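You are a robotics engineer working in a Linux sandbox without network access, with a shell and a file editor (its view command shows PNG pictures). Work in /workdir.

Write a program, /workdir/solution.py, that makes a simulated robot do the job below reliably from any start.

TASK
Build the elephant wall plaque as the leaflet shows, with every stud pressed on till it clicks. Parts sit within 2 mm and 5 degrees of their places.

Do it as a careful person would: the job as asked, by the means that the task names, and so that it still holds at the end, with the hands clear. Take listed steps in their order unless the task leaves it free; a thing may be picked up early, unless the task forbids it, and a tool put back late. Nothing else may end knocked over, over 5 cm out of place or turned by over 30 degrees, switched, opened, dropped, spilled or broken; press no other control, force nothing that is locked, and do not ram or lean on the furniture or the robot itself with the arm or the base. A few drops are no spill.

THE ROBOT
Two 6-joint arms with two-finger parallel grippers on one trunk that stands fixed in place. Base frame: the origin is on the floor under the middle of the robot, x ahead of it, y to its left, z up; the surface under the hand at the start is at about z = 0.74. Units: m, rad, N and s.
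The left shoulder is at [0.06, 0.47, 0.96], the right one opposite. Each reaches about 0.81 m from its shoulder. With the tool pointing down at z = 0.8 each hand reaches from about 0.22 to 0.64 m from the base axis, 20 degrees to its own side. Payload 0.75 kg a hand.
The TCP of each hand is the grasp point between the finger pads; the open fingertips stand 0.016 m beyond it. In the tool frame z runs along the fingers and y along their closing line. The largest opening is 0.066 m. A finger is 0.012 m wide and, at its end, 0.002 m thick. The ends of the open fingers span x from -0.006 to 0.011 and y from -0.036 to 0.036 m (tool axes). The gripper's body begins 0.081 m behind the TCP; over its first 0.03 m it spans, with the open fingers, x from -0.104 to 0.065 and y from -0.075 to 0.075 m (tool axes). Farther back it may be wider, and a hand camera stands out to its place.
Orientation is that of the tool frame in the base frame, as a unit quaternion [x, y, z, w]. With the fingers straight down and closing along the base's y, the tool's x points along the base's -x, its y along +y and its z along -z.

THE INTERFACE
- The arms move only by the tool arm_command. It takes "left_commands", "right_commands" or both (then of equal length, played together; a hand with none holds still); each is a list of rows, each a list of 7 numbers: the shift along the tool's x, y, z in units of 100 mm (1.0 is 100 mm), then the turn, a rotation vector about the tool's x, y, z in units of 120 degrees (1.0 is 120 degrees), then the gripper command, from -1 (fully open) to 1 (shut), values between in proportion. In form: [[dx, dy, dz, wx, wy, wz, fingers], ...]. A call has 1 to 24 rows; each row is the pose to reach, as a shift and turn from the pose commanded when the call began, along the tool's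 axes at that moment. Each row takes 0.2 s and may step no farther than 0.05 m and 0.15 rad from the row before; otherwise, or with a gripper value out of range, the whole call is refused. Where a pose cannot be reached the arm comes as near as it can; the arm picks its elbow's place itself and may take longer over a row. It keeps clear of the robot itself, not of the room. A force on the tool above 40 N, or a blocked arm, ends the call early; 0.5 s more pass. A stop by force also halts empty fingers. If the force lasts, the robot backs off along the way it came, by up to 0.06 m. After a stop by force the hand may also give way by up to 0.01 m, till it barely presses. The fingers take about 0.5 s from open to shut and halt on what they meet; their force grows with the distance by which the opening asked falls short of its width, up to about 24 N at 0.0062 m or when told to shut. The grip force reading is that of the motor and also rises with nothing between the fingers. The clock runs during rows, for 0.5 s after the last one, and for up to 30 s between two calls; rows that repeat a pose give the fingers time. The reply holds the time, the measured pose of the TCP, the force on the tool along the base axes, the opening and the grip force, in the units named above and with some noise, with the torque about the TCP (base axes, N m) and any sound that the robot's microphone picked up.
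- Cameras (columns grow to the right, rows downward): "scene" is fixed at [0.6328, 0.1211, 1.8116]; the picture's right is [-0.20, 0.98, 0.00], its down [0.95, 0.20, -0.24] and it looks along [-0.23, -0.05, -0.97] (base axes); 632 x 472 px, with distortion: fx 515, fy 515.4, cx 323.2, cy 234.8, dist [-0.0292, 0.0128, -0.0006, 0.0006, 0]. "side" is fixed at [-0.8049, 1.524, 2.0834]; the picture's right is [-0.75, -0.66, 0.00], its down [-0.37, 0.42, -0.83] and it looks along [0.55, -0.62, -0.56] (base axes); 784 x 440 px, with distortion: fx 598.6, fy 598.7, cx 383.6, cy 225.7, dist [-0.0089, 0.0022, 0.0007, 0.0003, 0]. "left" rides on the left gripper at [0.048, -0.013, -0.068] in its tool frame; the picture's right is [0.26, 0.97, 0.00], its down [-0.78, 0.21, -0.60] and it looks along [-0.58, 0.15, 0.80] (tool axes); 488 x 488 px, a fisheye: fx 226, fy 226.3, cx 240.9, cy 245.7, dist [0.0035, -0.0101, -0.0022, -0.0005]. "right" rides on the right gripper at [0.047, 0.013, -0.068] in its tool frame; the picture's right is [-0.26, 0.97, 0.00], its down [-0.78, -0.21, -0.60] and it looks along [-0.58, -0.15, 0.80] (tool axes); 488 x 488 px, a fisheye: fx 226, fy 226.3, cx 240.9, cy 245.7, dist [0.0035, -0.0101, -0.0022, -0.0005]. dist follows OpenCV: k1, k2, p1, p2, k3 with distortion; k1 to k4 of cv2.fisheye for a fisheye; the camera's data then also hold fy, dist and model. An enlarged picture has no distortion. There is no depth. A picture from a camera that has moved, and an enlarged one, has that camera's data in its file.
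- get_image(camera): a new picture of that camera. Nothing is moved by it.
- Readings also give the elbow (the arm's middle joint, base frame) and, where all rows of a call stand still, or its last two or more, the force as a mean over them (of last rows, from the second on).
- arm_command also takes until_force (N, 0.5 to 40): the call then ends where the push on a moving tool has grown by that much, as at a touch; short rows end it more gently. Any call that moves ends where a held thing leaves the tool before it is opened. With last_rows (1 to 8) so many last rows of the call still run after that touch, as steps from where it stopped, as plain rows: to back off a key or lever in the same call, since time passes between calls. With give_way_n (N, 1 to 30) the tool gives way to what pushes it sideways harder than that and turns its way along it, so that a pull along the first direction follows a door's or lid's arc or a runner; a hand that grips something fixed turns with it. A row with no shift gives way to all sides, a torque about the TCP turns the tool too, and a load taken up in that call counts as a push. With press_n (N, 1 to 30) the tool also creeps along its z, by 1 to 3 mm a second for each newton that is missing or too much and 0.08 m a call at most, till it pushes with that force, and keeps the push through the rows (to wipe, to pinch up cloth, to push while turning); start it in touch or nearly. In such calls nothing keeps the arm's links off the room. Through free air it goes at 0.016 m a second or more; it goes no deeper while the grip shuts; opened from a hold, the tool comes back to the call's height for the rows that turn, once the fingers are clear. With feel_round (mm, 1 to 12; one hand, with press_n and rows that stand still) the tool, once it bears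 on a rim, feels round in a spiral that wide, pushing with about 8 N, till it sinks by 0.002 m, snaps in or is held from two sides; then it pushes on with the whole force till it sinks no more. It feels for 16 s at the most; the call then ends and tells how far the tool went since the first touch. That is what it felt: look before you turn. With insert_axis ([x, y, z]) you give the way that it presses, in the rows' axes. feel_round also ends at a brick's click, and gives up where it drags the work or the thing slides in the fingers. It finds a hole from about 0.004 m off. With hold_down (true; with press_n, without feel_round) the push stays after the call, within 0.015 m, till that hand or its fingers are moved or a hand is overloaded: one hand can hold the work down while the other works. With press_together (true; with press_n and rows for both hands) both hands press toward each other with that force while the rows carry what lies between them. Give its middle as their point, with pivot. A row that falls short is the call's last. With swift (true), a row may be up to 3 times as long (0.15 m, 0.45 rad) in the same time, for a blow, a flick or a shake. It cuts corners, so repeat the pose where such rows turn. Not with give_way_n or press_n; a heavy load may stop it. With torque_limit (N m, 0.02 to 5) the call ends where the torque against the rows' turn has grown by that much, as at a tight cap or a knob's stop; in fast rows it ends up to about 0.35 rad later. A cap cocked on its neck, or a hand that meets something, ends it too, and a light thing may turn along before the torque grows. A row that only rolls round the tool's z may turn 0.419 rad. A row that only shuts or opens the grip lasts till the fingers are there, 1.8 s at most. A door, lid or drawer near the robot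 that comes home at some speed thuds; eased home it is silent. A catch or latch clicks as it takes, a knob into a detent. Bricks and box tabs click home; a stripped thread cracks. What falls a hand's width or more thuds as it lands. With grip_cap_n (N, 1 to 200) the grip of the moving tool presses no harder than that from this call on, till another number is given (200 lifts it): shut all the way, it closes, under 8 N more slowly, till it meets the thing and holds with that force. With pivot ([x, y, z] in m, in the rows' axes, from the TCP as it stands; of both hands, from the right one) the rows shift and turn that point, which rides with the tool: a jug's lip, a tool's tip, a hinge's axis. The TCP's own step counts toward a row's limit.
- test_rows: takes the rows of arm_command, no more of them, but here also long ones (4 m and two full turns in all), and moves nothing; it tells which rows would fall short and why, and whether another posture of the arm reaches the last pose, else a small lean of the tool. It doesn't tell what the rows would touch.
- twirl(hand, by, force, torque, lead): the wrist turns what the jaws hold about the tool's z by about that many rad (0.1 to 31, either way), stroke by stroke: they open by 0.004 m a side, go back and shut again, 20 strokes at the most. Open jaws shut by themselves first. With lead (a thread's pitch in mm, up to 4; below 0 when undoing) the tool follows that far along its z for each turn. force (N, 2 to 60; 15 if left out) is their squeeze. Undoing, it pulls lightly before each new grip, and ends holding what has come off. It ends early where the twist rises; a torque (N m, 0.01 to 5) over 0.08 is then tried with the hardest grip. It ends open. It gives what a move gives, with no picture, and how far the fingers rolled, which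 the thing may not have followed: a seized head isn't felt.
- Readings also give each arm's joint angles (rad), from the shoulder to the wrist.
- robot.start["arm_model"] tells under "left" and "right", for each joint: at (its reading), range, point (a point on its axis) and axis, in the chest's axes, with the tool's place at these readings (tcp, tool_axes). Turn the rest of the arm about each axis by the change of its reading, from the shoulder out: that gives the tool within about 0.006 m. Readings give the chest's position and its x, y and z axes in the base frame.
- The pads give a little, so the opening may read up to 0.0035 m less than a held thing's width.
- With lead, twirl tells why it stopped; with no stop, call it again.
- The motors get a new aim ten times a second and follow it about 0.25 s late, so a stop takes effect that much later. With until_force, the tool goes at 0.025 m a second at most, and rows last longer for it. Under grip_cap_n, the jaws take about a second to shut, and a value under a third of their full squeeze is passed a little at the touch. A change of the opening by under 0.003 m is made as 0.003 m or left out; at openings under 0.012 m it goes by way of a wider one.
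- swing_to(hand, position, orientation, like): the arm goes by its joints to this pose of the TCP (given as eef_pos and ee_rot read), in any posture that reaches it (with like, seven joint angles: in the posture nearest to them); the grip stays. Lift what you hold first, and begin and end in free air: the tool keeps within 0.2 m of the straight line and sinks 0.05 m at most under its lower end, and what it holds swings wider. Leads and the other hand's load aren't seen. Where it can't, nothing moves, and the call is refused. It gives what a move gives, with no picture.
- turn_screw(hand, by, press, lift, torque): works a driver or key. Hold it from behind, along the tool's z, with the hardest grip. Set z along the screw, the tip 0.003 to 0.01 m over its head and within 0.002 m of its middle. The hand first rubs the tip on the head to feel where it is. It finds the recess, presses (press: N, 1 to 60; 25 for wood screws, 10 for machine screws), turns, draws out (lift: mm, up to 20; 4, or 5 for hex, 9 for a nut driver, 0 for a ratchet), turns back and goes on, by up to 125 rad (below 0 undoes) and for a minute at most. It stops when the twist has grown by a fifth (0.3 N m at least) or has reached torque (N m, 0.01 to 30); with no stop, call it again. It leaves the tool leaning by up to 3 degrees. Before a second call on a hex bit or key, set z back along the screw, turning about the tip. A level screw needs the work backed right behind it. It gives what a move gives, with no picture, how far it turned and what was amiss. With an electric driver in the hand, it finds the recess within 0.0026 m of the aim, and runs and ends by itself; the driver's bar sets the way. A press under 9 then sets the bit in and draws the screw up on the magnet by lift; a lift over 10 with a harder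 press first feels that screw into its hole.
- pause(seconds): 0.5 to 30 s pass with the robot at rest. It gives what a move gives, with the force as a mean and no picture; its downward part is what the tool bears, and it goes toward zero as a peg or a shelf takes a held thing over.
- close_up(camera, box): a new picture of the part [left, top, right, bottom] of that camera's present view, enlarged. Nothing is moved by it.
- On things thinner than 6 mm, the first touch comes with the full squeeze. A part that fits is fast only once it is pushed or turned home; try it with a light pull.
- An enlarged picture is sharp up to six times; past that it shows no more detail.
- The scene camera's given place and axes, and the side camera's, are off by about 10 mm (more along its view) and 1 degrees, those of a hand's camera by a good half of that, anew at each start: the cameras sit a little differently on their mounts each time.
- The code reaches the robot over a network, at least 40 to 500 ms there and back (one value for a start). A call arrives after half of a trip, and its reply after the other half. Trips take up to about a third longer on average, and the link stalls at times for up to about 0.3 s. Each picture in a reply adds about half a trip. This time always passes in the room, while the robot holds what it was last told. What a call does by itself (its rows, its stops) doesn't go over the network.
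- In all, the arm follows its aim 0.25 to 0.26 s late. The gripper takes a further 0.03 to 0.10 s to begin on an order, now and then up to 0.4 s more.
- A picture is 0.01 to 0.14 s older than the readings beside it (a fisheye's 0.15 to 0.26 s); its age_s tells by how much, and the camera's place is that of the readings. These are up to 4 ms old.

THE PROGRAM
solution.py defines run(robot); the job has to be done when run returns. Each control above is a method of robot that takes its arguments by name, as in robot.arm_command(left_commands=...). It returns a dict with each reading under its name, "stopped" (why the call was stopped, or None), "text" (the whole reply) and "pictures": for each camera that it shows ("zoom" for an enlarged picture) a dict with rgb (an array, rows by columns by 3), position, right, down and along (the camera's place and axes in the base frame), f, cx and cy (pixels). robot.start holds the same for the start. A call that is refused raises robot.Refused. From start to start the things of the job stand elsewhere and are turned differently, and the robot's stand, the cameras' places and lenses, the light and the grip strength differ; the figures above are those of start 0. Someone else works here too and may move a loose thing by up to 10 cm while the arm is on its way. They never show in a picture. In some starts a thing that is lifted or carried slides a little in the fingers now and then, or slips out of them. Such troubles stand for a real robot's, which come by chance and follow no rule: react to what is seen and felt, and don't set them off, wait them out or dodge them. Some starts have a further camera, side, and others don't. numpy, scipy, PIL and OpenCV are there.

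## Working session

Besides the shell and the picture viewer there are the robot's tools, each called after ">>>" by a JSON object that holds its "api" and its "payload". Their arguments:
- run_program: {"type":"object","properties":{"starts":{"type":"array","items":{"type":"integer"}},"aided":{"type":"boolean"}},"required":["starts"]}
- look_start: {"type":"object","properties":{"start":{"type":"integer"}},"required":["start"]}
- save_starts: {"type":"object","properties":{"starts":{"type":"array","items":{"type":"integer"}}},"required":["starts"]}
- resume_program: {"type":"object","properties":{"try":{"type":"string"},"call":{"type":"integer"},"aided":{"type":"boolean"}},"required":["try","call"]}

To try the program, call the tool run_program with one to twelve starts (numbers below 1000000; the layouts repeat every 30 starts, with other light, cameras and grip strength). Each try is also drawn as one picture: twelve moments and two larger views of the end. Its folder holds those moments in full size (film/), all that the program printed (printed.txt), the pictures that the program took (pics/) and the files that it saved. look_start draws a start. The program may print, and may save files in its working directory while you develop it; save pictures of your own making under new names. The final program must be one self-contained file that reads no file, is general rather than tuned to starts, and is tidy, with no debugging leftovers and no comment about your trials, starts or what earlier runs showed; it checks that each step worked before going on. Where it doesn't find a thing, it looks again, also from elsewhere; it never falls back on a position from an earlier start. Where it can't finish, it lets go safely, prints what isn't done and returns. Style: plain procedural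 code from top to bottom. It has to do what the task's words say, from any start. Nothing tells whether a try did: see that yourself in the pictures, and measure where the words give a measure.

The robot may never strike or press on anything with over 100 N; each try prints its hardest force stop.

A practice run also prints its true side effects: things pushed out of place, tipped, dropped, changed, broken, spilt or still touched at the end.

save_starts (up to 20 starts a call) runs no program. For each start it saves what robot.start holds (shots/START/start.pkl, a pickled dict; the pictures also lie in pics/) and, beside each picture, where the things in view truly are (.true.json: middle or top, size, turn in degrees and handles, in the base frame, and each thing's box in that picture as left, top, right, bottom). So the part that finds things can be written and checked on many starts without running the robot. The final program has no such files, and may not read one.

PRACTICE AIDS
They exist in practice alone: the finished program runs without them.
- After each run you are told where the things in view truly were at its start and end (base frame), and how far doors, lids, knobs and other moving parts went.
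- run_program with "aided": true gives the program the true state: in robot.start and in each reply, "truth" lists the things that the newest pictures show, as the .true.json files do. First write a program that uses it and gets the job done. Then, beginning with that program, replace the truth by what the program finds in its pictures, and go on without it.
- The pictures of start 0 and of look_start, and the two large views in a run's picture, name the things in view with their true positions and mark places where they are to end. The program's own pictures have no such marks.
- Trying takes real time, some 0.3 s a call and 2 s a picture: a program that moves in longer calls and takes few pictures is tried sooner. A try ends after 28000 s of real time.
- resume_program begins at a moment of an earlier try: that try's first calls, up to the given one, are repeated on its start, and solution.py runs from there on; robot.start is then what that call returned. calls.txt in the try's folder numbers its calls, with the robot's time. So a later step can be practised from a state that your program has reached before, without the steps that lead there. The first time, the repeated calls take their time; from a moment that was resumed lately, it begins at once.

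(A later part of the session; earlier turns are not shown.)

```bash
cd /workdir; cat src/s7_work.py | grep -v '#D$' | sed -n '330,$p'; cat src/s9_run.py | grep -v '#D$'
```

```text
    spots = carry(thing["T"], lifted(spots[np.argsort(norm(spots - near, axis=1))[:30]]))
    poses, corners, costs = [], [], []
    for yaw in np.radians(np.arange(0, 360, 20)):
        for lean in LEANS[LEANS != 0]:
            turn, corner = leaning((0, 0, 0), yaw, lean)[:3, :3], TIP + [6.5 if lean > 0 else -4, 0, 0]
            poses += [pose(turn, spot - turn @ corner) for spot in spots]
            corners += [corner] * len(spots)
            costs += list(0.2 * np.arange(len(spots)) + (lean / 0.3) ** 2 - turn[:, 1] @ tool(arm)[:3, 1])
    poses = np.array(poses)
    room = elbow_room(poses, np.zeros(len(poses)), obstacles(thing))
    costs = costs + reach_costs(arm, poses, 0.6) + 3 * np.maximum(3 - room, 0)
    goal, corner = poses[costs.argmin()], corners[costs.argmin()]
    arm["opening"] = 0
    move(robot, arm, raised(goal, 36), raised(goal, 10))
    sink(robot, arm, raised(goal, -1.5), corner, [2.5], 1, 4.5)
    press(robot, arm, corner, force, depth)
    move(robot, arm, raised(tool(arm), 35), rest=0)
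    grip(robot, arm, 50)


def make_sure(robot, arm, thing, place, pins, clicks):
    """Looks whether a thing is on its pins, and pushes a part down to its seat and a stud till it clicks."""
    kind = thing["kind"]
    is_stud = "radius" in KIT[kind]
    gates = np.array([PINS[pin][2] for pin in pins]) - place[2, 3] + KIT[kind]["thick"]
    for attempt in range(5):
        if is_stud and WORK["clicks"] > clicks:
            return
        picture = shoot(robot, arm)
        watch_plaque(picture, 2)
        seen = measure(robot, arm, picture, kind, WORK["plaque"] @ place, PLACED)
        seen = measure(robot, arm, picture, kind, thing["T"], PLACED) if seen is None else seen
        if seen is None:
            break
        thing["T"] = seen
        heights, misses = hole_heights(kind, seen, place)
        if misses.max() > 2 + 0.1 * heights.max() or (heights > gates - 1).any():
            break
        if (attempt > 0 and heights.max() < 0.65) if is_stud else heights.max() < 1.3:
            return
        near = np.average(KIT[kind]["holes"], 0, np.maximum(heights, 0.1) ** 2)
        if is_stud:
            near = carry(inv(seen) @ WORK["plaque"], place[:3, 3] + [0, 0, heights[0]])[:2]
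        push_on(robot, arm, thing, near, 29 if is_stud else 14, heights.max() + 5)
    if is_stud and WORK["clicks"] > clicks:
        return
    WORK["doubt"] = thing["T"][:3, 3] if seen is None else None
    raise RuntimeError(f"the {kind} doesn't sit at its place")


def advance(robot, kind, place, pins):
    """Takes a thing one leg of its way.  Says whether it now sits at its place."""
    slide_plaque(robot)
    thing = choose(robot, kind)
    if thing["kind"] != kind:
        turn_over(robot, thing)
        return False
    cost, arm, index, end = plan(thing, place)
    if cost > 8 and thing["T"][0, 3] < 265 and "marks" in KIT[kind] and not on_plaque(thing):
        pull_out(robot, thing)
        return False
    if not np.isfinite(cost):
        distrust(thing)
        forget(*filter(on_plaque, WORK["loose"]))
        raise RuntimeError(f"no hand can bring the {kind} to its place")
    pick_up(robot, arm, thing, index)
    SHUNNED.clear()
    if end is not place:
        lay_down(robot, arm, turns_of(kind, end))
        return False
    place, clicks = easiest(arm, turns_of(kind, place))[0], WORK["clicks"]
    put_on(robot, arm, place, pins)
    let_go(robot, arm)
    make_sure(robot, arm, thing, place, pins, clicks)
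    WORK["fitted"].append((kind, place))
    forget(thing, *[other for other in WORK["loose"] if not needed(other["kind"].removeprefix(OVER))])
    return True


def clear_up(robot):
    """After a trouble: empties the hands, lifts them, and looks again where things may have changed."""
    for arm in ARMS.values():
        ease(robot, arm)
        if flipped(arm):
            park(robot, arm)
        if arm["thing"] is not None and arm["width"] > 6:
            lay_down(robot, arm, resting_places(arm["thing"]["kind"], obstacles(arm["thing"])))
        elif arm["thing"] is not None:
            WORK["doubt"] = (tool(arm) @ arm["load"])[:3, 3]
            WORK["dropped"].add(arm["thing"]["kind"])
            forget(arm["thing"])
            arm["load"] = arm["thing"] = None
        low = WORK["plaque"][2, 3] + 62 - carry(tool(arm), TIP)[2]
        if low > 5:
            move(robot, arm, raised(tool(arm), low))
    point, WORK["doubt"] = WORK["doubt"], None
    if point is not None:
        look_round(robot, point)


def slide_plaque(robot):
    """If the plaque is hard to reach, slides it by a pin that is still free: no more than LEEWAY in all."""
    here, slid = WORK["plaque"][:2, 3], sum(WORK["slides"])
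    wanted = slid + LEEWAY * np.sign(np.clip(here, (345, -20), (455, 200)) - here)
    shift = wanted / max(1, norm(wanted) / LEEWAY) - slid
    if norm(shift) < 15 or len(WORK["slides"]) > 3 or "cloth" in dict(WORK["fitted"]):
        return
    WORK["slides"].append(np.zeros(2))
    pin, (poses, _, own) = flat(*PINS["front back"]), grasps("pin")
    ends = [end @ WORK["plaque"] @ pin @ poses for end in (flat(), flat(*shift))]
    costs = np.array([own + sum(reach_costs(arm, end, 0.5) for end in ends) for arm in ARMS.values()])
    which, index = np.unravel_index(costs.argmin(), costs.shape)
    arm, grasp = list(ARMS.values())[which], pin @ poses[index]
    take_turn(robot, arm)
    arm["opening"] = 24
    travel(robot, arm, raised(WORK["plaque"] @ grasp, 45))
    if watch_plaque(shoot(robot, arm)):
        move(robot, arm, raised(WORK["plaque"] @ grasp, 22))
        if sink(robot, arm, WORK["plaque"] @ grasp, TIP, [15], 1.5) < 4:
            grip(robot, arm, 0)
            start = tool(arm)
            drag(robot, arm, shift)
            ease(robot, arm)
            WORK["slides"][-1] = shift
            WORK["plaque"] = flat(*gap(start, tool(arm))[:2]) @ WORK["plaque"]
            grip(robot, arm, 24)
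        move(robot, arm, raised(tool(arm), 45))
    refind_plaque(robot, arm)


# ---------------------------------------------------------------- the job

def get_ready(robot):
    """Finds the plaque, learns the arms' errors on it and finds the things in the trays."""
    WORK["plaque"] = find_plaque(robot)
    for arm in ARMS.values():
        calibrate(robot, arm)
        survey(robot, arm, (200, 340, 480))


def build(robot):
    """Works through the leaflet.  Stops at a step that fails in all its tries."""
    for kind, layers, pins in STEPS[len(WORK["fitted"]):]:
        troubled = False
        for _ in range(14):
            try:
                if troubled:
                    clear_up(robot)
                    troubled = False
                if advance(robot, kind, place_of(kind, layers, pins), pins):
                    break
            except (RuntimeError, robot.Refused) as trouble:
                print(f"Trying again: {trouble}.")
                troubled = True
        else:
            return


def run(robot):
    set_up(robot)
    try:
        get_ready(robot)
        build(robot)
    except (RuntimeError, robot.Refused) as trouble:
        print(f"Giving up: {trouble}.")
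    for _ in range(5):
        try:
            clear_up(robot)
            for arm in ARMS.values():
                park(robot, arm)
            break
        except (RuntimeError, robot.Refused) as trouble:
            print(f"The hands aren't drawn back yet: {trouble}.")
    missing = [kind for kind, _, _ in STEPS[len(WORK["fitted"]):]]
    print("Not fitted: " + ", ".join(missing) + "." if missing else "The plaque is built.")
```

```bash
cd /workdir; cat src/s0_head.py; cat runs/041_start29/dbg.txt | grep -n -i "STOPPED\|TROUBLE" 
```

```text
"""Builds the elephant wall plaque: ten flat parts go over the pins, then ten studs are pressed on.

Lengths are in mm and poses are 4 x 4 matrices.  Every thing has its own frame on its top face, z up.
The hand cameras measure each thing by its printed marks, and the hand is steered by what they see.
"""
from itertools import combinations

import cv2
import numpy as np
from numpy.lib.stride_tricks import sliding_window_view
from numpy.linalg import inv, norm
from scipy.optimize import least_squares
from scipy.spatial.transform import Rotation

141:[407] TROUBLE the howdah sits too badly in the fingers
304:[815] TROUBLE a tray's rim is in the way beside the yellow stud
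427:[1098] STOPPED stopped in row 2 (right hand): the force on the tool passed its limit at 40 N (the readings are from after the stop); the commanded pose is now the measured one
```

```bash
cd /workdir; sed -n '415,436p' runs/041_start29/dbg.txt | cut -c1-260; grep -c 'HEARD.*snap' runs/041_*/dbg.txt; grep -n "TROUBLE" -B12 runs/041_start26/dbg.txt | cut -c1-220
```

```text
[1071] measure mirror stud outline 83 0.86 [-0.  -0.1  0.  -0.9  1.  -0. ] lines 142 0.99 [-0.  -0.1 -0.1  0.1  0.1 -0. ]
[1071] overhang 0.0
[1073] plaque 339 0.44 [ 0.2 -0.1 -0.2  0.   0.  -0. ] sd [0.13 0.07 0.11]
[1074] measure mirror stud outline 84 0.88 [ 0.  -0.1  0.2 -0.9  0.6 -0. ] lines 142 0.97 [ 0.  -0.1  0.  -0.5 -0.1 -0. ]
[1074] lined up [-0.3  1.7 12.6 -0.6 -0.   0.1]
[1082] sink s558 11.4/1.6/3 10.4/1.6/3 9.9/1.9/2 4.4/1.8/1 4.2/1.8/1 4.0/2.0/1 4.1/2.0/2 3.6/1.5/4 0.3/1.0/3
[1086] plaque 601 0.63 [0.1 0.2 0.2 0.  0.  0.1] sd [0.13 0.08 0.1 ]
[1087] measure mirror stud outline 87 0.91 [ 0.2 -0.2  1.6 -0.4  1.6 -0. ] lines 140 0.94 [ 0.2 -0.2  1.6 -0.   0.4  0. ]
[1087] CHECK mirror stud [1.55] [0.27]
[1087] push on 2.7 lean 25
[1092] sink s550 12.3/1.0/3 5.2/0.8/2 1.2/1.2/4 1.0/1.1/5 1.0/1.1/6
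[1098] HEARD snap
[1098] STOPPED stopped in row 2 (right hand): the force on the tool passed its limit at 40 N (the readings are from after the stop); the commanded pose is now the measured one
[1098] press 0.2(0.0,-0.1)9N 1.0(-0.2,-1.1)12N 1.2(-0.2,-1.1)17N 1.2(-0.3,-1.2)21N 1.2(-0.4,-1.3)22N 0.6(1.2,-2.9)-0N
[1100] TIME 948 cpu 50 mem 310
[1101] PLAN mirror stud right 2.3 -25.0 final at [-6.  4.] -30
[1106] measure mirror stud outline 67 0.70 [-1.9  0.1  1.9  0.1 -0.1 -0. ] lines 115 0.80 [-1.9 -0.1  2.6  0.  -0.1 -0. ]
[1109] measure mirror stud outline 62 0.65 [-0.4 -0.2  0.2  0.1 -0.  -0. ] lines 125 0.85 [-0.4 -0.1 -0.1  0.1 -0.1  0. ]
[1114] sink s462 21.7/4.3/3 16.2/3.4/3 12.1/2.4/3 10.7/0.9/3 6.6/0.6/4 -0.2/0.1/3
[1115] picked mirror stud left -0.2 width 14.8/16.1
[1118] measure mirror stud outline 49 0.51 [-0.6  0.2 -0.2  0.8 -2.2 -0. ] lines 140 0.92 [-0.6  0.2 -0.   0.6 -1.2 -0. ]
[1122] plaque 602 0.61 [-0.1 -0.1 -0.2  0.   0.  -0. ] sd [0.14 0.16 0.11]
runs/041_start26/dbg.txt:10
runs/041_start29/dbg.txt:10
267-[729] measure yellow stud outline 79 0.82 [-0.1 -0.3 -0.4  0.8 -0.4 -0. ] lines 156 0.96 [-0.  -0.1 -0.1  0.1  0.1 -0. ]
268-[733] sink s511 14.1/0.5/3 6.9/1.2/3 4.4/1.0/4 0.3/0.9/4
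269-[736] PLAN yellow stud left 3.9 -25.0 final at [-5. -5.] 45
270-[742] measure yellow stud outline 87 0.91 [-0.1 -0.2  0.  -0.3  0.   0. ] lines 144 1.00 [-0.1 -0.2  0.2 -0.1  0.   0. ]
271-[745] measure yellow stud outline 85 0.89 [-0.1 -0.  -0.  -0.3  0.  -0. ] lines 144 1.00 [-0.1  0.   0.1 -0.1  0.   0. ]
272-[750] TIME 522 cpu 44 mem 314
273-[750] sink s509 15.5/1.1/3 12.5/0.7/3 7.5/1.7/3 2.7/2.4/4 1.1/3.7/4 -0.8/2.6/3
274-[751] picked yellow stud left -0.8 width 19.9/20.0
275-[754] measure yellow stud outline 80 0.83 [ 2.  -1.3  4.  -1.3 -0.3 -0. ] lines 150 0.99 [ 2.  -1.2  4.4  1.5  1.2  0. ]
276-[758] plaque 531 0.53 [-0.2  0.2 -0.4  0.  -0.   0. ] sd [0.16 0.12 0.12]
277-[759] measure yellow stud outline 81 0.84 [-0.  -0.  -0.4 -3.3 -0.6 -0. ] lines 148 0.99 [-0.   0.1  0.  -0.1 -0.3 -0. ]
278-[759] overhang 3.6
279:[759] TROUBLE the yellow stud sits too badly in the fingers
```

>>> {"api": "run_program", "payload": {"starts": [50,51,52,53,54,55,56,57,58,59,62,64]}}

```text
start 50: the program ran to its end; ended at 1749 s after 1374 calls; force stops 0; side effects: none; picture: runs/042_start50/film.png
truly, at the start (base frame, m): elephant plaque middle [0.491, 0.188, 0.765], turned -85.0 degrees; elephant body middle [0.33, 0.503, 0.75], turned -86.0 degrees; elephant trunk middle [0.424, 0.573, 0.75], turned -86.0 degrees; red howdah middle [0.549, -0.093, 0.75], turned -86.0 degrees; elephant head middle [0.434, 0.449, 0.75], turned -86.0 degrees; saddle cloth middle [0.693, 0.542, 0.745], turned -13.0 degrees; elephant ear middle [0.541, 0.548, 0.75], turned -82.0 degrees; elephant leg middle [0.353, -0.088, 0.75], turned -86.0 degrees; elephant leg middle [0.357, -0.144, 0.75], turned -86.0 degrees; elephant leg middle [0.36, -0.199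, 0.75], turned -86.0 degrees; elephant leg middle [0.363, -0.255, 0.75], turned -86.0 degrees; mirror stud middle [0.476, -0.081, 0.75], turned -86.0 degrees; mirror stud middle [0.479, -0.125, 0.75], turned -86.0 degrees; mirror stud middle [0.515, -0.156, 0.75], turned 121.0 degrees; mirror stud middle [0.485, -0.213, 0.75], turned -86.0 degrees; mirror stud middle [0.487, -0.255, 0.75], turned -86.0 degrees
truly, at the end (base frame, m): elephant plaque middle [0.455, 0.189, 0.765], turned -85.0 degrees; elephant body middle [0.464, 0.151, 0.758], turned -85.0 degrees; elephant trunk middle [0.473, 0.289, 0.758], turned -85.0 degrees; red howdah middle [0.522, 0.156, 0.758], turned -85.0 degrees; elephant head middle [0.468, 0.245, 0.768], turned -85.0 degrees; saddle cloth middle [0.471, 0.151, 0.768], turned -85.0 degrees; elephant ear middle [0.466, 0.223, 0.778], turned -85.0 degrees; elephant leg middle [0.413, 0.13, 0.758], turned -82.0 degrees; elephant leg middle [0.418, 0.09, 0.758], turned -74.0 degrees; elephant leg middle [0.409, 0.173, 0.758], turned -87.0 degrees; elephant leg middle [0.406, 0.214, 0.758], turned -94.0 degrees; mirror stud middle [0.466, 0.132, 0.779], turned 99.0 degrees; mirror stud middle [0.522, 0.155, 0.769], turned -17.0 degrees; mirror stud middle [0.476, 0.229, 0.789], turned 36.0 degrees; mirror stud middle [0.463, 0.169, 0.779], turned -62.0 degrees; mirror stud middle [0.459, 0.304, 0.769], turned -17.0 degrees
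Trying again: a tray's rim is in the way beside the cloth.
The plaque is built.

start 51: the program ran to its end; ended at 1410 s after 1079 calls; force stops 1, the hardest at 40 N; side effects: none; picture: runs/042_start51/film.png
truly, at the start (base frame, m): elephant plaque middle [0.45, -0.003, 0.765], turned -92.0 degrees; elephant body middle [0.284, 0.322, 0.75], turned -85.0 degrees; elephant trunk middle [0.378, 0.393, 0.75], turned -85.0 degrees; red howdah middle [0.49, -0.248, 0.75], turned -89.0 degrees; elephant head middle [0.389, 0.269, 0.75], turned -85.0 degrees; saddle cloth middle [0.574, 0.389, 0.745], turned -160.0 degrees; elephant ear middle [0.606, 0.308, 0.745], turned 111.0 degrees; elephant leg middle [0.294, -0.236, 0.75], turned -89.0 degrees; elephant leg middle [0.296, -0.292, 0.75], turned -89.0 degrees; elephant leg middle [0.297, -0.347, 0.75], turned -89.0 degrees; elephant leg middle [0.298, -0.403, 0.75], turned -89.0 degrees; mirror stud middle [0.426, -0.205, 0.75], turned -112.0 degrees; mirror stud middle [0.384, -0.234, 0.75], turned -44.0 degrees; mirror stud middle [0.42, -0.322, 0.75], turned -89.0 degrees; mirror stud middle [0.421, -0.366, 0.75], turned -89.0 degrees; mirror stud middle [0.422, -0.408, 0.75], turned -89.0 degrees
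truly, at the end (base frame, m): elephant plaque middle [0.37, 0.021, 0.765], turned -92.0 degrees; elephant body middle [0.375, -0.017, 0.758], turned -92.0 degrees; elephant trunk middle [0.399, 0.117, 0.758], turned -92.0 degrees; red howdah middle [0.432, -0.02, 0.758], turned -92.0 degrees; elephant head middle [0.389, 0.075, 0.768], turned -92.0 degrees; saddle cloth middle [0.382, -0.019, 0.768], turned -92.0 degrees; elephant ear middle [0.384, 0.053, 0.778], turned -91.0 degrees; elephant leg middle [0.321, -0.033, 0.758], turned -90.0 degrees; elephant leg middle [0.324, 0.052, 0.758], turned -101.0 degrees; elephant leg middle [0.322, -0.072, 0.758], turned -82.0 degrees; elephant leg middle [0.322, 0.011, 0.758], turned -94.0 degrees; mirror stud middle [0.375, 0.001, 0.779], turned -116.0 degrees; mirror stud middle [0.395, 0.058, 0.789], turned -71.0 degrees; mirror stud middle [0.374, -0.037, 0.779], turned -95.0 degrees; mirror stud middle [0.433, -0.02, 0.769], turned -156.0 degrees; mirror stud middle [0.387, 0.135, 0.769], turned -123.0 degrees
Trying again: the body can't be laid down there.
Trying again: the left arm didn't get to its goal (stopped in row 6 (left hand): the held thing left the tool; the commanded pose is now the measured one).
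Trying again: the fingers don't get down beside the cloth.
The plaque is built.

start 52: the program ran to its end; ended at 1610 s after 1359 calls; force stops 0; side effects: none; picture: runs/042_start52/film.png
truly, at the start (base frame, m): elephant plaque middle [0.411, 0.07, 0.765], turned 9.0 degrees; elephant body middle [0.274, 0.394, 0.75], turned -96.0 degrees; elephant trunk middle [0.379, 0.446, 0.75], turned -96.0 degrees; red howdah middle [0.501, -0.184, 0.75], turned -91.0 degrees; elephant head middle [0.367, 0.322, 0.75], turned -96.0 degrees; saddle cloth middle [0.484, 0.431, 0.75], turned -96.0 degrees; elephant ear middle [0.651, 0.295, 0.745], turned 13.0 degrees; elephant leg middle [0.306, -0.164, 0.75], turned -91.0 degrees; elephant leg middle [0.306, -0.22, 0.75], turned -91.0 degrees; elephant leg middle [0.305, -0.276, 0.75], turned -91.0 degrees; elephant leg middle [0.304, -0.332, 0.75], turned -91.0 degrees; mirror stud middle [0.419, -0.157, 0.75], turned 137.0 degrees; mirror stud middle [0.429, -0.211, 0.75], turned -91.0 degrees; mirror stud middle [0.429, -0.255, 0.75], turned -91.0 degrees; mirror stud middle [0.428, -0.299, 0.75], turned -91.0 degrees; mirror stud middle [0.427, -0.341, 0.75], turned -91.0 degrees
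truly, at the end (base frame, m): elephant plaque middle [0.411, 0.071, 0.765], turned 9.0 degrees; elephant body middle [0.448, 0.083, 0.758], turned 9.0 degrees; elephant trunk middle [0.311, 0.082, 0.758], turned 10.0 degrees; red howdah middle [0.44, 0.141, 0.758], turned 8.0 degrees; elephant head middle [0.355, 0.079, 0.768], turned 9.0 degrees; saddle cloth middle [0.448, 0.09, 0.768], turned 9.0 degrees; elephant ear middle [0.377, 0.08, 0.778], turned 9.0 degrees; elephant leg middle [0.474, 0.033, 0.758], turned 11.0 degrees; elephant leg middle [0.39, 0.02, 0.758], turned 0.0 degrees; elephant leg middle [0.513, 0.041, 0.758], turned 19.0 degrees; elephant leg middle [0.43, 0.026, 0.758], turned 7.0 degrees; mirror stud middle [0.297, 0.067, 0.769], turned -48.0 degrees; mirror stud middle [0.37, 0.089, 0.789], turned -95.0 degrees; mirror stud middle [0.43, 0.08, 0.779], turned 1.0 degrees; mirror stud middle [0.468, 0.086, 0.779], turned 81.0 degrees; mirror stud middle [0.44, 0.14, 0.769], turned -91.0 degrees
Trying again: the left arm didn't get to its goal (stopped in row 6 (left hand): the held thing left the tool; the commanded pose is now the measured one).
Trying again: no hand can take the overturned leg.
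Trying again: the mirror stud has slipped.
The plaque is built.

start 53: the program ran to its end; ended at 2272 s after 1371 calls; force stops 0; side effects: none; picture: runs/042_start53/film.png
truly, at the start (base frame, m): elephant plaque middle [0.416, 0.177, 0.765], turned 2.0 degrees; elephant body middle [0.345, 0.44, 0.75], turned -90.0 degrees; elephant trunk middle [0.445, 0.502, 0.75], turned -90.0 degrees; red howdah middle [0.524, -0.122, 0.75], turned 150.0 degrees; elephant head middle [0.445, 0.378, 0.75], turned -90.0 degrees; saddle cloth middle [0.675, 0.437, 0.745], turned -87.0 degrees; elephant ear middle [0.513, 0.351, 0.75], turned -179.0 degrees; elephant leg middle [0.342, -0.13, 0.75], turned -85.0 degrees; elephant leg middle [0.347, -0.186, 0.75], turned -85.0 degrees; elephant leg middle [0.352, -0.241, 0.75], turned -85.0 degrees; elephant leg middle [0.357, -0.297, 0.75], turned -85.0 degrees; mirror stud middle [0.465, -0.12, 0.75], turned -85.0 degrees; mirror stud middle [0.411, -0.169, 0.75], turned -56.0 degrees; mirror stud middle [0.523, -0.213, 0.75], turned 60.0 degrees; mirror stud middle [0.477, -0.252, 0.75], turned -85.0 degrees; mirror stud middle [0.481, -0.294, 0.75], turned -85.0 degrees
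truly, at the end (base frame, m): elephant plaque middle [0.412, 0.184, 0.765], turned 3.0 degrees; elephant body middle [0.45, 0.192, 0.758], turned 3.0 degrees; elephant trunk middle [0.313, 0.205, 0.758], turned 3.0 degrees; red howdah middle [0.447, 0.249, 0.758], turned 2.0 degrees; elephant head middle [0.357, 0.198, 0.768], turned 2.0 degrees; saddle cloth middle [0.45, 0.199, 0.768], turned 3.0 degrees; elephant ear middle [0.379, 0.196, 0.778], turned 3.0 degrees; elephant leg middle [0.385, 0.135, 0.758], turned -6.0 degrees; elephant leg middle [0.426, 0.137, 0.758], turned 1.0 degrees; elephant leg middle [0.47, 0.139, 0.758], turned 5.0 degrees; elephant leg middle [0.509, 0.143, 0.758], turned 13.0 degrees; mirror stud middle [0.431, 0.191, 0.779], turned -17.0 degrees; mirror stud middle [0.372, 0.206, 0.789], turned 19.0 degrees; mirror stud middle [0.469, 0.193, 0.779], turned 144.0 degrees; mirror stud middle [0.447, 0.25, 0.769], turned -16.0 degrees; mirror stud middle [0.297, 0.192, 0.769], turned 70.0 degrees
Trying again: a tray's rim is in the way beside the yellow stud.
The plaque is built.

start 54: the program ran to its end; ended at 1650 s after 1132 calls; force stops 0; side effects: none; picture: runs/042_start54/film.png
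truly, at the start (base frame, m): elephant plaque middle [0.418, -0.028, 0.765], turned -99.0 degrees; elephant body middle [0.282, 0.296, 0.75], turned -90.0 degrees; elephant trunk middle [0.382, 0.358, 0.75], turned -90.0 degrees; red howdah middle [0.493, -0.299, 0.75], turned -87.0 degrees; elephant head middle [0.381, 0.234, 0.75], turned -90.0 degrees; saddle cloth middle [0.58, 0.247, 0.745], turned -27.0 degrees; elephant ear middle [0.65, 0.339, 0.745], turned -161.0 degrees; elephant leg middle [0.297, -0.29, 0.75], turned -87.0 degrees; elephant leg middle [0.299, -0.346, 0.75], turned -87.0 degrees; elephant leg middle [0.302, -0.402, 0.75], turned -87.0 degrees; elephant leg middle [0.304, -0.458, 0.75], turned -87.0 degrees; mirror stud middle [0.42, -0.286, 0.75], turned -87.0 degrees; mirror stud middle [0.462, -0.358, 0.75], turned 49.0 degrees; mirror stud middle [0.424, -0.374, 0.75], turned -87.0 degrees; mirror stud middle [0.426, -0.418, 0.75], turned -87.0 degrees; mirror stud middle [0.428, -0.46, 0.75], turned -87.0 degrees
truly, at the end (base frame, m): elephant plaque middle [0.414, 0.0, 0.765], turned -100.0 degrees; elephant body middle [0.413, -0.039, 0.758], turned -100.0 degrees; elephant trunk middle [0.456, 0.092, 0.758], turned -99.0 degrees; red howdah middle [0.471, -0.049, 0.758], turned -100.0 degrees; elephant head middle [0.439, 0.051, 0.768], turned -100.0 degrees; saddle cloth middle [0.42, -0.041, 0.768], turned -99.0 degrees; elephant ear middle [0.433, 0.03, 0.778], turned -100.0 degrees; elephant leg middle [0.372, 0.037, 0.758], turned -109.0 degrees; elephant leg middle [0.365, -0.004, 0.758], turned -102.0 degrees; elephant leg middle [0.358, -0.047, 0.758], turned -98.0 degrees; elephant leg middle [0.353, -0.086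, 0.758], turned -90.0 degrees; mirror stud middle [0.416, -0.021, 0.779], turned -59.0 degrees; mirror stud middle [0.47, -0.049, 0.769], turned 60.0 degrees; mirror stud middle [0.41, -0.058, 0.779], turned -63.0 degrees; mirror stud middle [0.447, 0.11, 0.769], turned -97.0 degrees; mirror stud middle [0.444, 0.033, 0.789], turned -89.0 degrees
Trying again: a tray's rim is in the way beside the cloth.
The plaque is built.

start 55: the program ran to its end; ended at 1546 s after 1234 calls; force stops 1, the hardest at 40 N; side effects: none; picture: runs/042_start55/film.png
truly, at the start (base frame, m): elephant plaque middle [0.392, 0.02, 0.765], turned -89.0 degrees; elephant body middle [0.269, 0.351, 0.75], turned -88.0 degrees; elephant trunk middle [0.367, 0.416, 0.75], turned -88.0 degrees; red howdah middle [0.485, -0.247, 0.75], turned 7.0 degrees; elephant head middle [0.371, 0.292, 0.75], turned -88.0 degrees; saddle cloth middle [0.492, 0.387, 0.75], turned -164.0 degrees; elephant ear middle [0.599, 0.287, 0.745], turned 21.0 degrees; elephant leg middle [0.279, -0.206, 0.75], turned -109.0 degrees; elephant leg middle [0.297, -0.269, 0.75], turned -90.0 degrees; elephant leg middle [0.297, -0.325, 0.75], turned -90.0 degrees; elephant leg middle [0.297, -0.381, 0.75], turned -90.0 degrees; mirror stud middle [0.437, -0.19, 0.75], turned -58.0 degrees; mirror stud middle [0.425, -0.226, 0.75], turned 5.0 degrees; mirror stud middle [0.439, -0.314, 0.75], turned 59.0 degrees; mirror stud middle [0.42, -0.346, 0.75], turned -90.0 degrees; mirror stud middle [0.42, -0.388, 0.75], turned -90.0 degrees
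truly, at the end (base frame, m): elephant plaque middle [0.392, 0.022, 0.765], turned -89.0 degrees; elephant body middle [0.399, -0.016, 0.758], turned -89.0 degrees; elephant trunk middle [0.417, 0.12, 0.758], turned -89.0 degrees; red howdah middle [0.456, -0.016, 0.758], turned -90.0 degrees; elephant head middle [0.409, 0.077, 0.768], turned -89.0 degrees; saddle cloth middle [0.406, -0.017, 0.768], turned -90.0 degrees; elephant ear middle [0.406, 0.055, 0.778], turned -89.0 degrees; elephant leg middle [0.345, -0.033, 0.758], turned -87.0 degrees; elephant leg middle [0.345, 0.051, 0.758], turned -98.0 degrees; elephant leg middle [0.348, -0.073, 0.758], turned -80.0 degrees; elephant leg middle [0.345, 0.01, 0.758], turned -91.0 degrees; mirror stud middle [0.399, -0.036, 0.779], turned -58.0 degrees; mirror stud middle [0.457, -0.016, 0.769], turned -8.0 degrees; mirror stud middle [0.398, 0.002, 0.779], turned -115.0 degrees; mirror stud middle [0.405, 0.137, 0.769], turned -53.0 degrees; mirror stud middle [0.416, 0.061, 0.789], turned -144.0 degrees
Trying again: a tray's rim is in the way beside the cloth.
Trying again: the yellow stud sits too badly in the fingers.
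Trying again: the yellow stud sits too badly in the fingers.
The plaque is built.

start 56: the program ran to its end; ended at 1993 s after 1479 calls; force stops 0; side effects: none; picture: runs/042_start56/film.png
truly, at the start (base frame, m): elephant plaque middle [0.497, 0.063, 0.765], turned 85.0 degrees; elephant body middle [0.346, 0.432, 0.75], turned -101.0 degrees; elephant trunk middle [0.456, 0.473, 0.75], turned -101.0 degrees; red howdah middle [0.558, -0.182, 0.75], turned -90.0 degrees; elephant head middle [0.432, 0.352, 0.75], turned -101.0 degrees; saddle cloth middle [0.574, 0.447, 0.75], turned 92.0 degrees; elephant ear middle [0.554, 0.36, 0.75], turned 164.0 degrees; elephant leg middle [0.362, -0.165, 0.75], turned -90.0 degrees; elephant leg middle [0.362, -0.221, 0.75], turned -90.0 degrees; elephant leg middle [0.362, -0.277, 0.75], turned -90.0 degrees; elephant leg middle [0.362, -0.333, 0.75], turned -90.0 degrees; mirror stud middle [0.475, -0.148, 0.75], turned -49.0 degrees; mirror stud middle [0.545, -0.274, 0.75], turned 40.0 degrees; mirror stud middle [0.505, -0.207, 0.75], turned -170.0 degrees; mirror stud middle [0.486, -0.298, 0.75], turned -90.0 degrees; mirror stud middle [0.486, -0.34, 0.75], turned -90.0 degrees
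truly, at the end (base frame, m): elephant plaque middle [0.459, 0.052, 0.765], turned 88.0 degrees; elephant body middle [0.454, 0.09, 0.758], turned 88.0 degrees; elephant trunk middle [0.429, -0.045, 0.758], turned 89.0 degrees; red howdah middle [0.396, 0.093, 0.758], turned 88.0 degrees; elephant head middle [0.44, -0.002, 0.768], turned 87.0 degrees; saddle cloth middle [0.447, 0.091, 0.768], turned 89.0 degrees; elephant ear middle [0.444, 0.02, 0.778], turned 87.0 degrees; elephant leg middle [0.505, 0.021, 0.758], turned 79.0 degrees; elephant leg middle [0.507, 0.062, 0.758], turned 86.0 degrees; elephant leg middle [0.507, 0.146, 0.758], turned 98.0 degrees; elephant leg middle [0.508, 0.106, 0.758], turned 90.0 degrees; mirror stud middle [0.453, 0.072, 0.779], turned -156.0 degrees; mirror stud middle [0.455, 0.11, 0.779], turned 160.0 degrees; mirror stud middle [0.441, -0.062, 0.769], turned 86.0 degrees; mirror stud middle [0.433, 0.015, 0.789], turned -132.0 degrees; mirror stud middle [0.396, 0.093, 0.769], turned -96.0 degrees
Trying again: the yellow stud sits too badly in the fingers.
Trying again: the mirror stud sits too badly in the fingers.
Trying again: the mirror stud can't be laid down there.
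Trying again: the mirror stud can't be laid down there.
Trying again: the mirror stud can't be laid down there.
The plaque is built.

start 57: the program ran to its end; ended at 2023 s after 1248 calls; force stops 0; side effects: none; picture: runs/042_start57/film.png
truly, at the start (base frame, m): elephant plaque middle [0.479, -0.021, 0.765], turned -84.0 degrees; elephant body middle [0.351, 0.308, 0.75], turned -95.0 degrees; elephant trunk middle [0.456, 0.362, 0.75], turned -95.0 degrees; red howdah middle [0.545, -0.282, 0.75], turned -87.0 degrees; elephant head middle [0.446, 0.238, 0.75], turned -95.0 degrees; saddle cloth middle [0.56, 0.35, 0.75], turned -95.0 degrees; elephant ear middle [0.521, 0.205, 0.75], turned 19.0 degrees; elephant leg middle [0.349, -0.274, 0.75], turned -87.0 degrees; elephant leg middle [0.351, -0.33, 0.75], turned -87.0 degrees; elephant leg middle [0.354, -0.386, 0.75], turned -87.0 degrees; elephant leg middle [0.356, -0.442, 0.75], turned -87.0 degrees; mirror stud middle [0.474, -0.343, 0.75], turned 171.0 degrees; mirror stud middle [0.437, -0.277, 0.75], turned -132.0 degrees; mirror stud middle [0.475, -0.304, 0.75], turned -6.0 degrees; mirror stud middle [0.478, -0.401, 0.75], turned -87.0 degrees; mirror stud middle [0.48, -0.443, 0.75], turned -87.0 degrees
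truly, at the end (base frame, m): elephant plaque middle [0.454, 0.007, 0.765], turned -85.0 degrees; elephant body middle [0.463, -0.03, 0.758], turned -85.0 degrees; elephant trunk middle [0.472, 0.106, 0.758], turned -85.0 degrees; red howdah middle [0.521, -0.026, 0.758], turned -85.0 degrees; elephant head middle [0.466, 0.063, 0.768], turned -85.0 degrees; saddle cloth middle [0.47, -0.031, 0.768], turned -86.0 degrees; elephant ear middle [0.465, 0.041, 0.778], turned -85.0 degrees; elephant leg middle [0.417, -0.091, 0.758], turned -75.0 degrees; elephant leg middle [0.411, -0.052, 0.758], turned -83.0 degrees; elephant leg middle [0.407, -0.008, 0.758], turned -87.0 degrees; elephant leg middle [0.404, 0.032, 0.758], turned -94.0 degrees; mirror stud middle [0.474, 0.047, 0.789], turned -164.0 degrees; mirror stud middle [0.461, -0.012, 0.779], turned -176.0 degrees; mirror stud middle [0.458, 0.122, 0.769], turned -19.0 degrees; mirror stud middle [0.521, -0.026, 0.769], turned -139.0 degrees; mirror stud middle [0.464, -0.05, 0.779], turned 160.0 degrees
Trying again: the leg isn't where it was.
Trying again: the fingers don't get down beside the ear.
Trying again: the fingers don't get down beside the ear.
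Trying again: the mirror stud sits too badly in the fingers.
The plaque is built.

start 58: the program ran to its end; ended at 1511 s after 1069 calls; force stops 0; side effects: none; picture: runs/042_start58/film.png
truly, at the start (base frame, m): elephant plaque middle [0.385, 0.023, 0.765], turned -82.0 degrees; elephant body middle [0.233, 0.35, 0.75], turned -84.0 degrees; elephant trunk middle [0.326, 0.423, 0.75], turned -84.0 degrees; red howdah middle [0.426, -0.223, 0.75], turned -83.0 degrees; elephant head middle [0.339, 0.299, 0.75], turned -84.0 degrees; saddle cloth middle [0.586, 0.31, 0.745], turned -119.0 degrees; elephant ear middle [0.415, 0.311, 0.75], turned 151.0 degrees; elephant leg middle [0.23, -0.229, 0.75], turned -83.0 degrees; elephant leg middle [0.237, -0.285, 0.75], turned -83.0 degrees; elephant leg middle [0.244, -0.341, 0.75], turned -83.0 degrees; elephant leg middle [0.25, -0.396, 0.75], turned -83.0 degrees; mirror stud middle [0.353, -0.216, 0.75], turned -83.0 degrees; mirror stud middle [0.414, -0.281, 0.75], turned -163.0 degrees; mirror stud middle [0.363, -0.304, 0.75], turned -83.0 degrees; mirror stud middle [0.369, -0.347, 0.75], turned -83.0 degrees; mirror stud middle [0.374, -0.389, 0.75], turned -83.0 degrees
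truly, at the end (base frame, m): elephant plaque middle [0.385, 0.022, 0.765], turned -82.0 degrees; elephant body middle [0.396, -0.015, 0.758], turned -82.0 degrees; elephant trunk middle [0.397, 0.122, 0.758], turned -82.0 degrees; red howdah middle [0.453, -0.008, 0.758], turned -82.0 degrees; elephant head middle [0.394, 0.078, 0.768], turned -82.0 degrees; saddle cloth middle [0.403, -0.015, 0.768], turned -82.0 degrees; elephant ear middle [0.394, 0.056, 0.778], turned -82.0 degrees; elephant leg middle [0.345, -0.04, 0.758], turned -80.0 degrees; elephant leg middle [0.339, 0.003, 0.758], turned -84.0 degrees; elephant leg middle [0.334, 0.044, 0.758], turned -91.0 degrees; elephant leg middle [0.353, -0.079, 0.758], turned -72.0 degrees; mirror stud middle [0.394, 0.003, 0.779], turned -110.0 degrees; mirror stud middle [0.399, -0.035, 0.779], turned -154.0 degrees; mirror stud middle [0.403, 0.063, 0.789], turned -122.0 degrees; mirror stud middle [0.454, -0.008, 0.769], turned -147.0 degrees; mirror stud middle [0.383, 0.136, 0.769], turned 11.0 degrees
The plaque is built.

start 59: the program ran to its end; ended at 1426 s after 1177 calls; force stops 0; side effects: none; picture: runs/042_start59/film.png
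truly, at the start (base frame, m): elephant plaque middle [0.502, 0.013, 0.765], turned -103.0 degrees; elephant body middle [0.366, 0.362, 0.75], turned -97.0 degrees; elephant trunk middle [0.473, 0.412, 0.75], turned -97.0 degrees; red howdah middle [0.599, -0.232, 0.75], turned -87.0 degrees; elephant head middle [0.458, 0.289, 0.75], turned -97.0 degrees; saddle cloth middle [0.577, 0.395, 0.75], turned -97.0 degrees; elephant ear middle [0.585, 0.298, 0.75], turned -145.0 degrees; elephant leg middle [0.403, -0.223, 0.75], turned -87.0 degrees; elephant leg middle [0.406, -0.279, 0.75], turned -87.0 degrees; elephant leg middle [0.408, -0.335, 0.75], turned -87.0 degrees; elephant leg middle [0.411, -0.391, 0.75], turned -87.0 degrees; mirror stud middle [0.48, -0.219, 0.75], turned 56.0 degrees; mirror stud middle [0.529, -0.263, 0.75], turned -87.0 degrees; mirror stud middle [0.599, -0.317, 0.75], turned 21.0 degrees; mirror stud middle [0.533, -0.351, 0.75], turned -87.0 degrees; mirror stud middle [0.534, -0.393, 0.75], turned -87.0 degrees
truly, at the end (base frame, m): elephant plaque middle [0.469, 0.017, 0.765], turned -105.0 degrees; elephant body middle [0.465, -0.021, 0.758], turned -105.0 degrees; elephant trunk middle [0.52, 0.104, 0.758], turned -105.0 degrees; red howdah middle [0.52, -0.037, 0.758], turned -106.0 degrees; elephant head middle [0.5, 0.066, 0.768], turned -105.0 degrees; saddle cloth middle [0.471, -0.024, 0.768], turned -105.0 degrees; elephant ear middle [0.491, 0.045, 0.778], turned -106.0 degrees; elephant leg middle [0.4, -0.062, 0.758], turned -95.0 degrees; elephant leg middle [0.42, 0.018, 0.758], turned -108.0 degrees; elephant leg middle [0.431, 0.058, 0.758], turned -114.0 degrees; elephant leg middle [0.409, -0.024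, 0.758], turned -104.0 degrees; mirror stud middle [0.469, -0.004, 0.779], turned 43.0 degrees; mirror stud middle [0.512, 0.124, 0.769], turned 170.0 degrees; mirror stud middle [0.459, -0.04, 0.779], turned 7.0 degrees; mirror stud middle [0.52, -0.037, 0.769], turned -94.0 degrees; mirror stud middle [0.502, 0.048, 0.789], turned -59.0 degrees
Trying again: a tray's rim is in the way beside the yellow stud.
The plaque is built.

start 62: the program ran to its end; ended at 1887 s after 1127 calls; force stops 0; side effects: none; picture: runs/042_start62/film.png
truly, at the start (base frame, m): elephant plaque middle [0.352, 0.057, 0.765], turned -85.0 degrees; elephant body middle [0.27, 0.413, 0.75], turned -89.0 degrees; elephant trunk middle [0.369, 0.477, 0.75], turned -89.0 degrees; red howdah middle [0.492, -0.195, 0.75], turned -88.0 degrees; elephant head middle [0.371, 0.353, 0.75], turned -89.0 degrees; saddle cloth middle [0.471, 0.393, 0.75], turned 40.0 degrees; elephant ear middle [0.607, 0.314, 0.745], turned 94.0 degrees; elephant leg middle [0.296, -0.183, 0.75], turned -88.0 degrees; elephant leg middle [0.298, -0.239, 0.75], turned -88.0 degrees; elephant leg middle [0.3, -0.295, 0.75], turned -88.0 degrees; elephant leg middle [0.301, -0.351, 0.75], turned -88.0 degrees; mirror stud middle [0.374, -0.229, 0.75], turned -21.0 degrees; mirror stud middle [0.418, -0.153, 0.75], turned -169.0 degrees; mirror stud middle [0.422, -0.269, 0.75], turned -88.0 degrees; mirror stud middle [0.424, -0.313, 0.75], turned -88.0 degrees; mirror stud middle [0.425, -0.355, 0.75], turned -88.0 degrees
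truly, at the end (base frame, m): elephant plaque middle [0.381, 0.057, 0.765], turned -82.0 degrees; elephant body middle [0.393, 0.02, 0.758], turned -82.0 degrees; elephant trunk middle [0.394, 0.157, 0.758], turned -82.0 degrees; red howdah middle [0.45, 0.027, 0.758], turned -82.0 degrees; elephant head middle [0.39, 0.113, 0.768], turned -82.0 degrees; saddle cloth middle [0.4, 0.019, 0.768], turned -82.0 degrees; elephant ear middle [0.39, 0.091, 0.778], turned -82.0 degrees; elephant leg middle [0.336, 0.038, 0.758], turned -84.0 degrees; elephant leg middle [0.349, -0.044, 0.758], turned -71.0 degrees; elephant leg middle [0.342, -0.005, 0.758], turned -80.0 degrees; elephant leg middle [0.33, 0.079, 0.758], turned -91.0 degrees; mirror stud middle [0.45, 0.027, 0.769], turned -93.0 degrees; mirror stud middle [0.395, 0.0, 0.779], turned 81.0 degrees; mirror stud middle [0.39, 0.038, 0.779], turned -62.0 degrees; mirror stud middle [0.379, 0.171, 0.769], turned 12.0 degrees; mirror stud middle [0.4, 0.098, 0.789], turned -177.0 degrees
The plaque is built.

start 64: the program ran to its end; ended at 1822 s after 1290 calls; force stops 0; side effects: none; picture: runs/042_start64/film.png
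truly, at the start (base frame, m): elephant plaque middle [0.473, 0.103, 0.765], turned -85.0 degrees; elephant body middle [0.327, 0.444, 0.75], turned -92.0 degrees; elephant trunk middle [0.429, 0.504, 0.75], turned -92.0 degrees; red howdah middle [0.537, -0.149, 0.75], turned -94.0 degrees; elephant head middle [0.426, 0.38, 0.75], turned -92.0 degrees; saddle cloth middle [0.676, 0.385, 0.745], turned -98.0 degrees; elephant ear middle [0.534, 0.401, 0.75], turned -12.0 degrees; elephant leg middle [0.343, -0.117, 0.75], turned -94.0 degrees; elephant leg middle [0.339, -0.172, 0.75], turned -94.0 degrees; elephant leg middle [0.335, -0.228, 0.75], turned -94.0 degrees; elephant leg middle [0.33, -0.284, 0.75], turned -94.0 degrees; mirror stud middle [0.465, -0.1, 0.75], turned 165.0 degrees; mirror stud middle [0.459, -0.146, 0.75], turned -71.0 degrees; mirror stud middle [0.478, -0.224, 0.75], turned 147.0 degrees; mirror stud middle [0.456, -0.259, 0.75], turned -94.0 degrees; mirror stud middle [0.453, -0.301, 0.75], turned -94.0 degrees
truly, at the end (base frame, m): elephant plaque middle [0.439, 0.103, 0.765], turned -87.0 degrees; elephant body middle [0.447, 0.065, 0.758], turned -86.0 degrees; elephant trunk middle [0.46, 0.201, 0.758], turned -86.0 degrees; red howdah middle [0.505, 0.067, 0.758], turned -87.0 degrees; elephant head middle [0.453, 0.158, 0.768], turned -86.0 degrees; saddle cloth middle [0.454, 0.064, 0.768], turned -86.0 degrees; elephant ear middle [0.451, 0.136, 0.778], turned -87.0 degrees; elephant leg middle [0.392, 0.088, 0.758], turned -89.0 degrees; elephant leg middle [0.395, 0.044, 0.758], turned -85.0 degrees; elephant leg middle [0.399, 0.005, 0.758], turned -77.0 degrees; elephant leg middle [0.391, 0.129, 0.758], turned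 -96.0 degrees; mirror stud middle [0.449, 0.045, 0.779], turned 171.0 degrees; mirror stud middle [0.446, 0.083, 0.779], turned 71.0 degrees; mirror stud middle [0.505, 0.067, 0.769], turned -179.0 degrees; mirror stud middle [0.446, 0.217, 0.769], turned 93.0 degrees; mirror stud middle [0.461, 0.142, 0.789], turned -44.0 degrees
Trying again: a tray's rim is in the way beside the mirror stud.
The plaque is built.
```

```bash
cd /workdir; for d in runs/042_*; do echo -n "$(basename $d):$(grep -c 'HEARD.*snap' $d/dbg.txt) "; done; echo; grep -n "TROUBLE\|STOPPED\|HEARD.*thud" runs/042_start51/dbg.txt | cut -c1-170; grep -n "plaque" runs/042_start51/dbg.txt | awk '{print}' | head -24 | cut -c1-140
```

```text
042_start50:10 042_start51:10 042_start52:10 042_start53:10 042_start54:10 042_start55:10 042_start56:10 042_start57:10 042_start58:10 042_start59:10 042_start62:10 042_start64:10 
22:[100] TROUBLE the body can't be laid down there
32:[133] STOPPED stopped in row 6 (left hand): the held thing left the tool; the commanded pose is now the measured one
33:[133] TROUBLE the left arm didn't get to its goal (stopped in row 6 (left hand): the held thing left the tool; the commanded pose is now the measured one)
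159:[415] TROUBLE the fingers don't get down beside the cloth
344:[849] STOPPED stopped in row 1 (right hand): the force on the tool passed its limit at 40 N (the readings are from after the stop); the commanded pose is now the meas
1:[4] seek plaque [865, 750, 235, 176, 123, 118]
18:[96] plaque 77 0.08 [-0.2  5.1  0.2  0.  -0.   1.3] sd [0.62 0.4  0.44]
23:[103] plaque 34 0.04 [-2.4  5.8 -0.6  0.  -0.   0.3] sd [0.41 0.49 0.56]
42:[156] plaque 22 0.02 [ 9.6  4.1 -0.3  0.  -0.1 -4.1] sd [0.82 0.55 0.58]
43:[160] seek plaque [586, 490, 174, 114, 112, 56]
44:[160] plaque 584 0.62 [ 0.  -0.   0.1 -0.  -0.  -0. ] sd [0.23 0.13 0.17]
47:[168] plaque 699 0.71 [ 0.3 -0.1 -0.  -0.   0.  -0. ] sd [0.11 0.09 0.08]
51:[195] plaque 782 0.78 [ 0.2  0.  -0.1 -0.   0.   0. ] sd [0.11 0.1  0.07]
61:[214] plaque 729 0.71 [-0.4  0.6  0.   0.1  0.1  0.1] sd [0.11 0.04 0.1 ]
64:[217] plaque 693 0.68 [-0.  -0.2 -0.1  0.  -0.   0. ] sd [0.09 0.04 0.08]
68:[230] plaque 714 0.71 [-0.1  0.1  0.4 -0.   0.  -0. ] sd [0.09 0.04 0.08]
77:[249] plaque 684 0.70 [ 0.1 -0.1  0.  -0.   0.  -0. ] sd [0.12 0.04 0.09]
81:[252] plaque 606 0.66 [-0.1 -0.1 -0.1  0.  -0.   0. ] sd [0.1  0.04 0.08]
85:[265] plaque 651 0.69 [ 0.   0.   0.2  0.  -0.   0. ] sd [0.1  0.04 0.08]
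94:[282] plaque 611 0.68 [ 0.  -0.2 -0.  -0.   0.  -0. ] sd [0.12 0.05 0.11]
97:[285] plaque 517 0.62 [-0.1 -0.  -0.   0.  -0.  -0. ] sd [0.1  0.05 0.1 ]
101:[295] plaque 551 0.66 [ 0.3 -0.1  0.1  0.   0.   0. ] sd [0.1  0.05 0.11]
111:[312] plaque 571 0.69 [-0.3 -0.3 -0.1 -0.   0.1 -0. ] sd [0.09 0.06 0.14]
114:[315] plaque 479 0.63 [ 0.2  0.3  0.2  0.  -0.   0. ] sd [0.08 0.06 0.12]
118:[327] plaque 545 0.69 [-0.3 -0.1  0.   0.  -0.   0. ] sd [0.08 0.06 0.13]
127:[346] plaque 657 0.65 [-0.2  0.3 -0.5  0.  -0.3 -0. ] sd [0.12 0.07 0.09]
130:[349] plaque 600 0.58 [ 0.3 -0.1  0.2 -0.  -0.  -0. ] sd [0.1  0.06 0.08]
135:[361] plaque 623 0.61 [-0.3  0.   0.1 -0.   0.   0. ] sd [0.11 0.06 0.09]
144:[380] plaque 720 0.70 [ 0.7 -0.1 -0.7 -0.1  0.   0. ] sd [0.08 0.09 0.12]
```

View /workdir/runs/042_start51/film.png

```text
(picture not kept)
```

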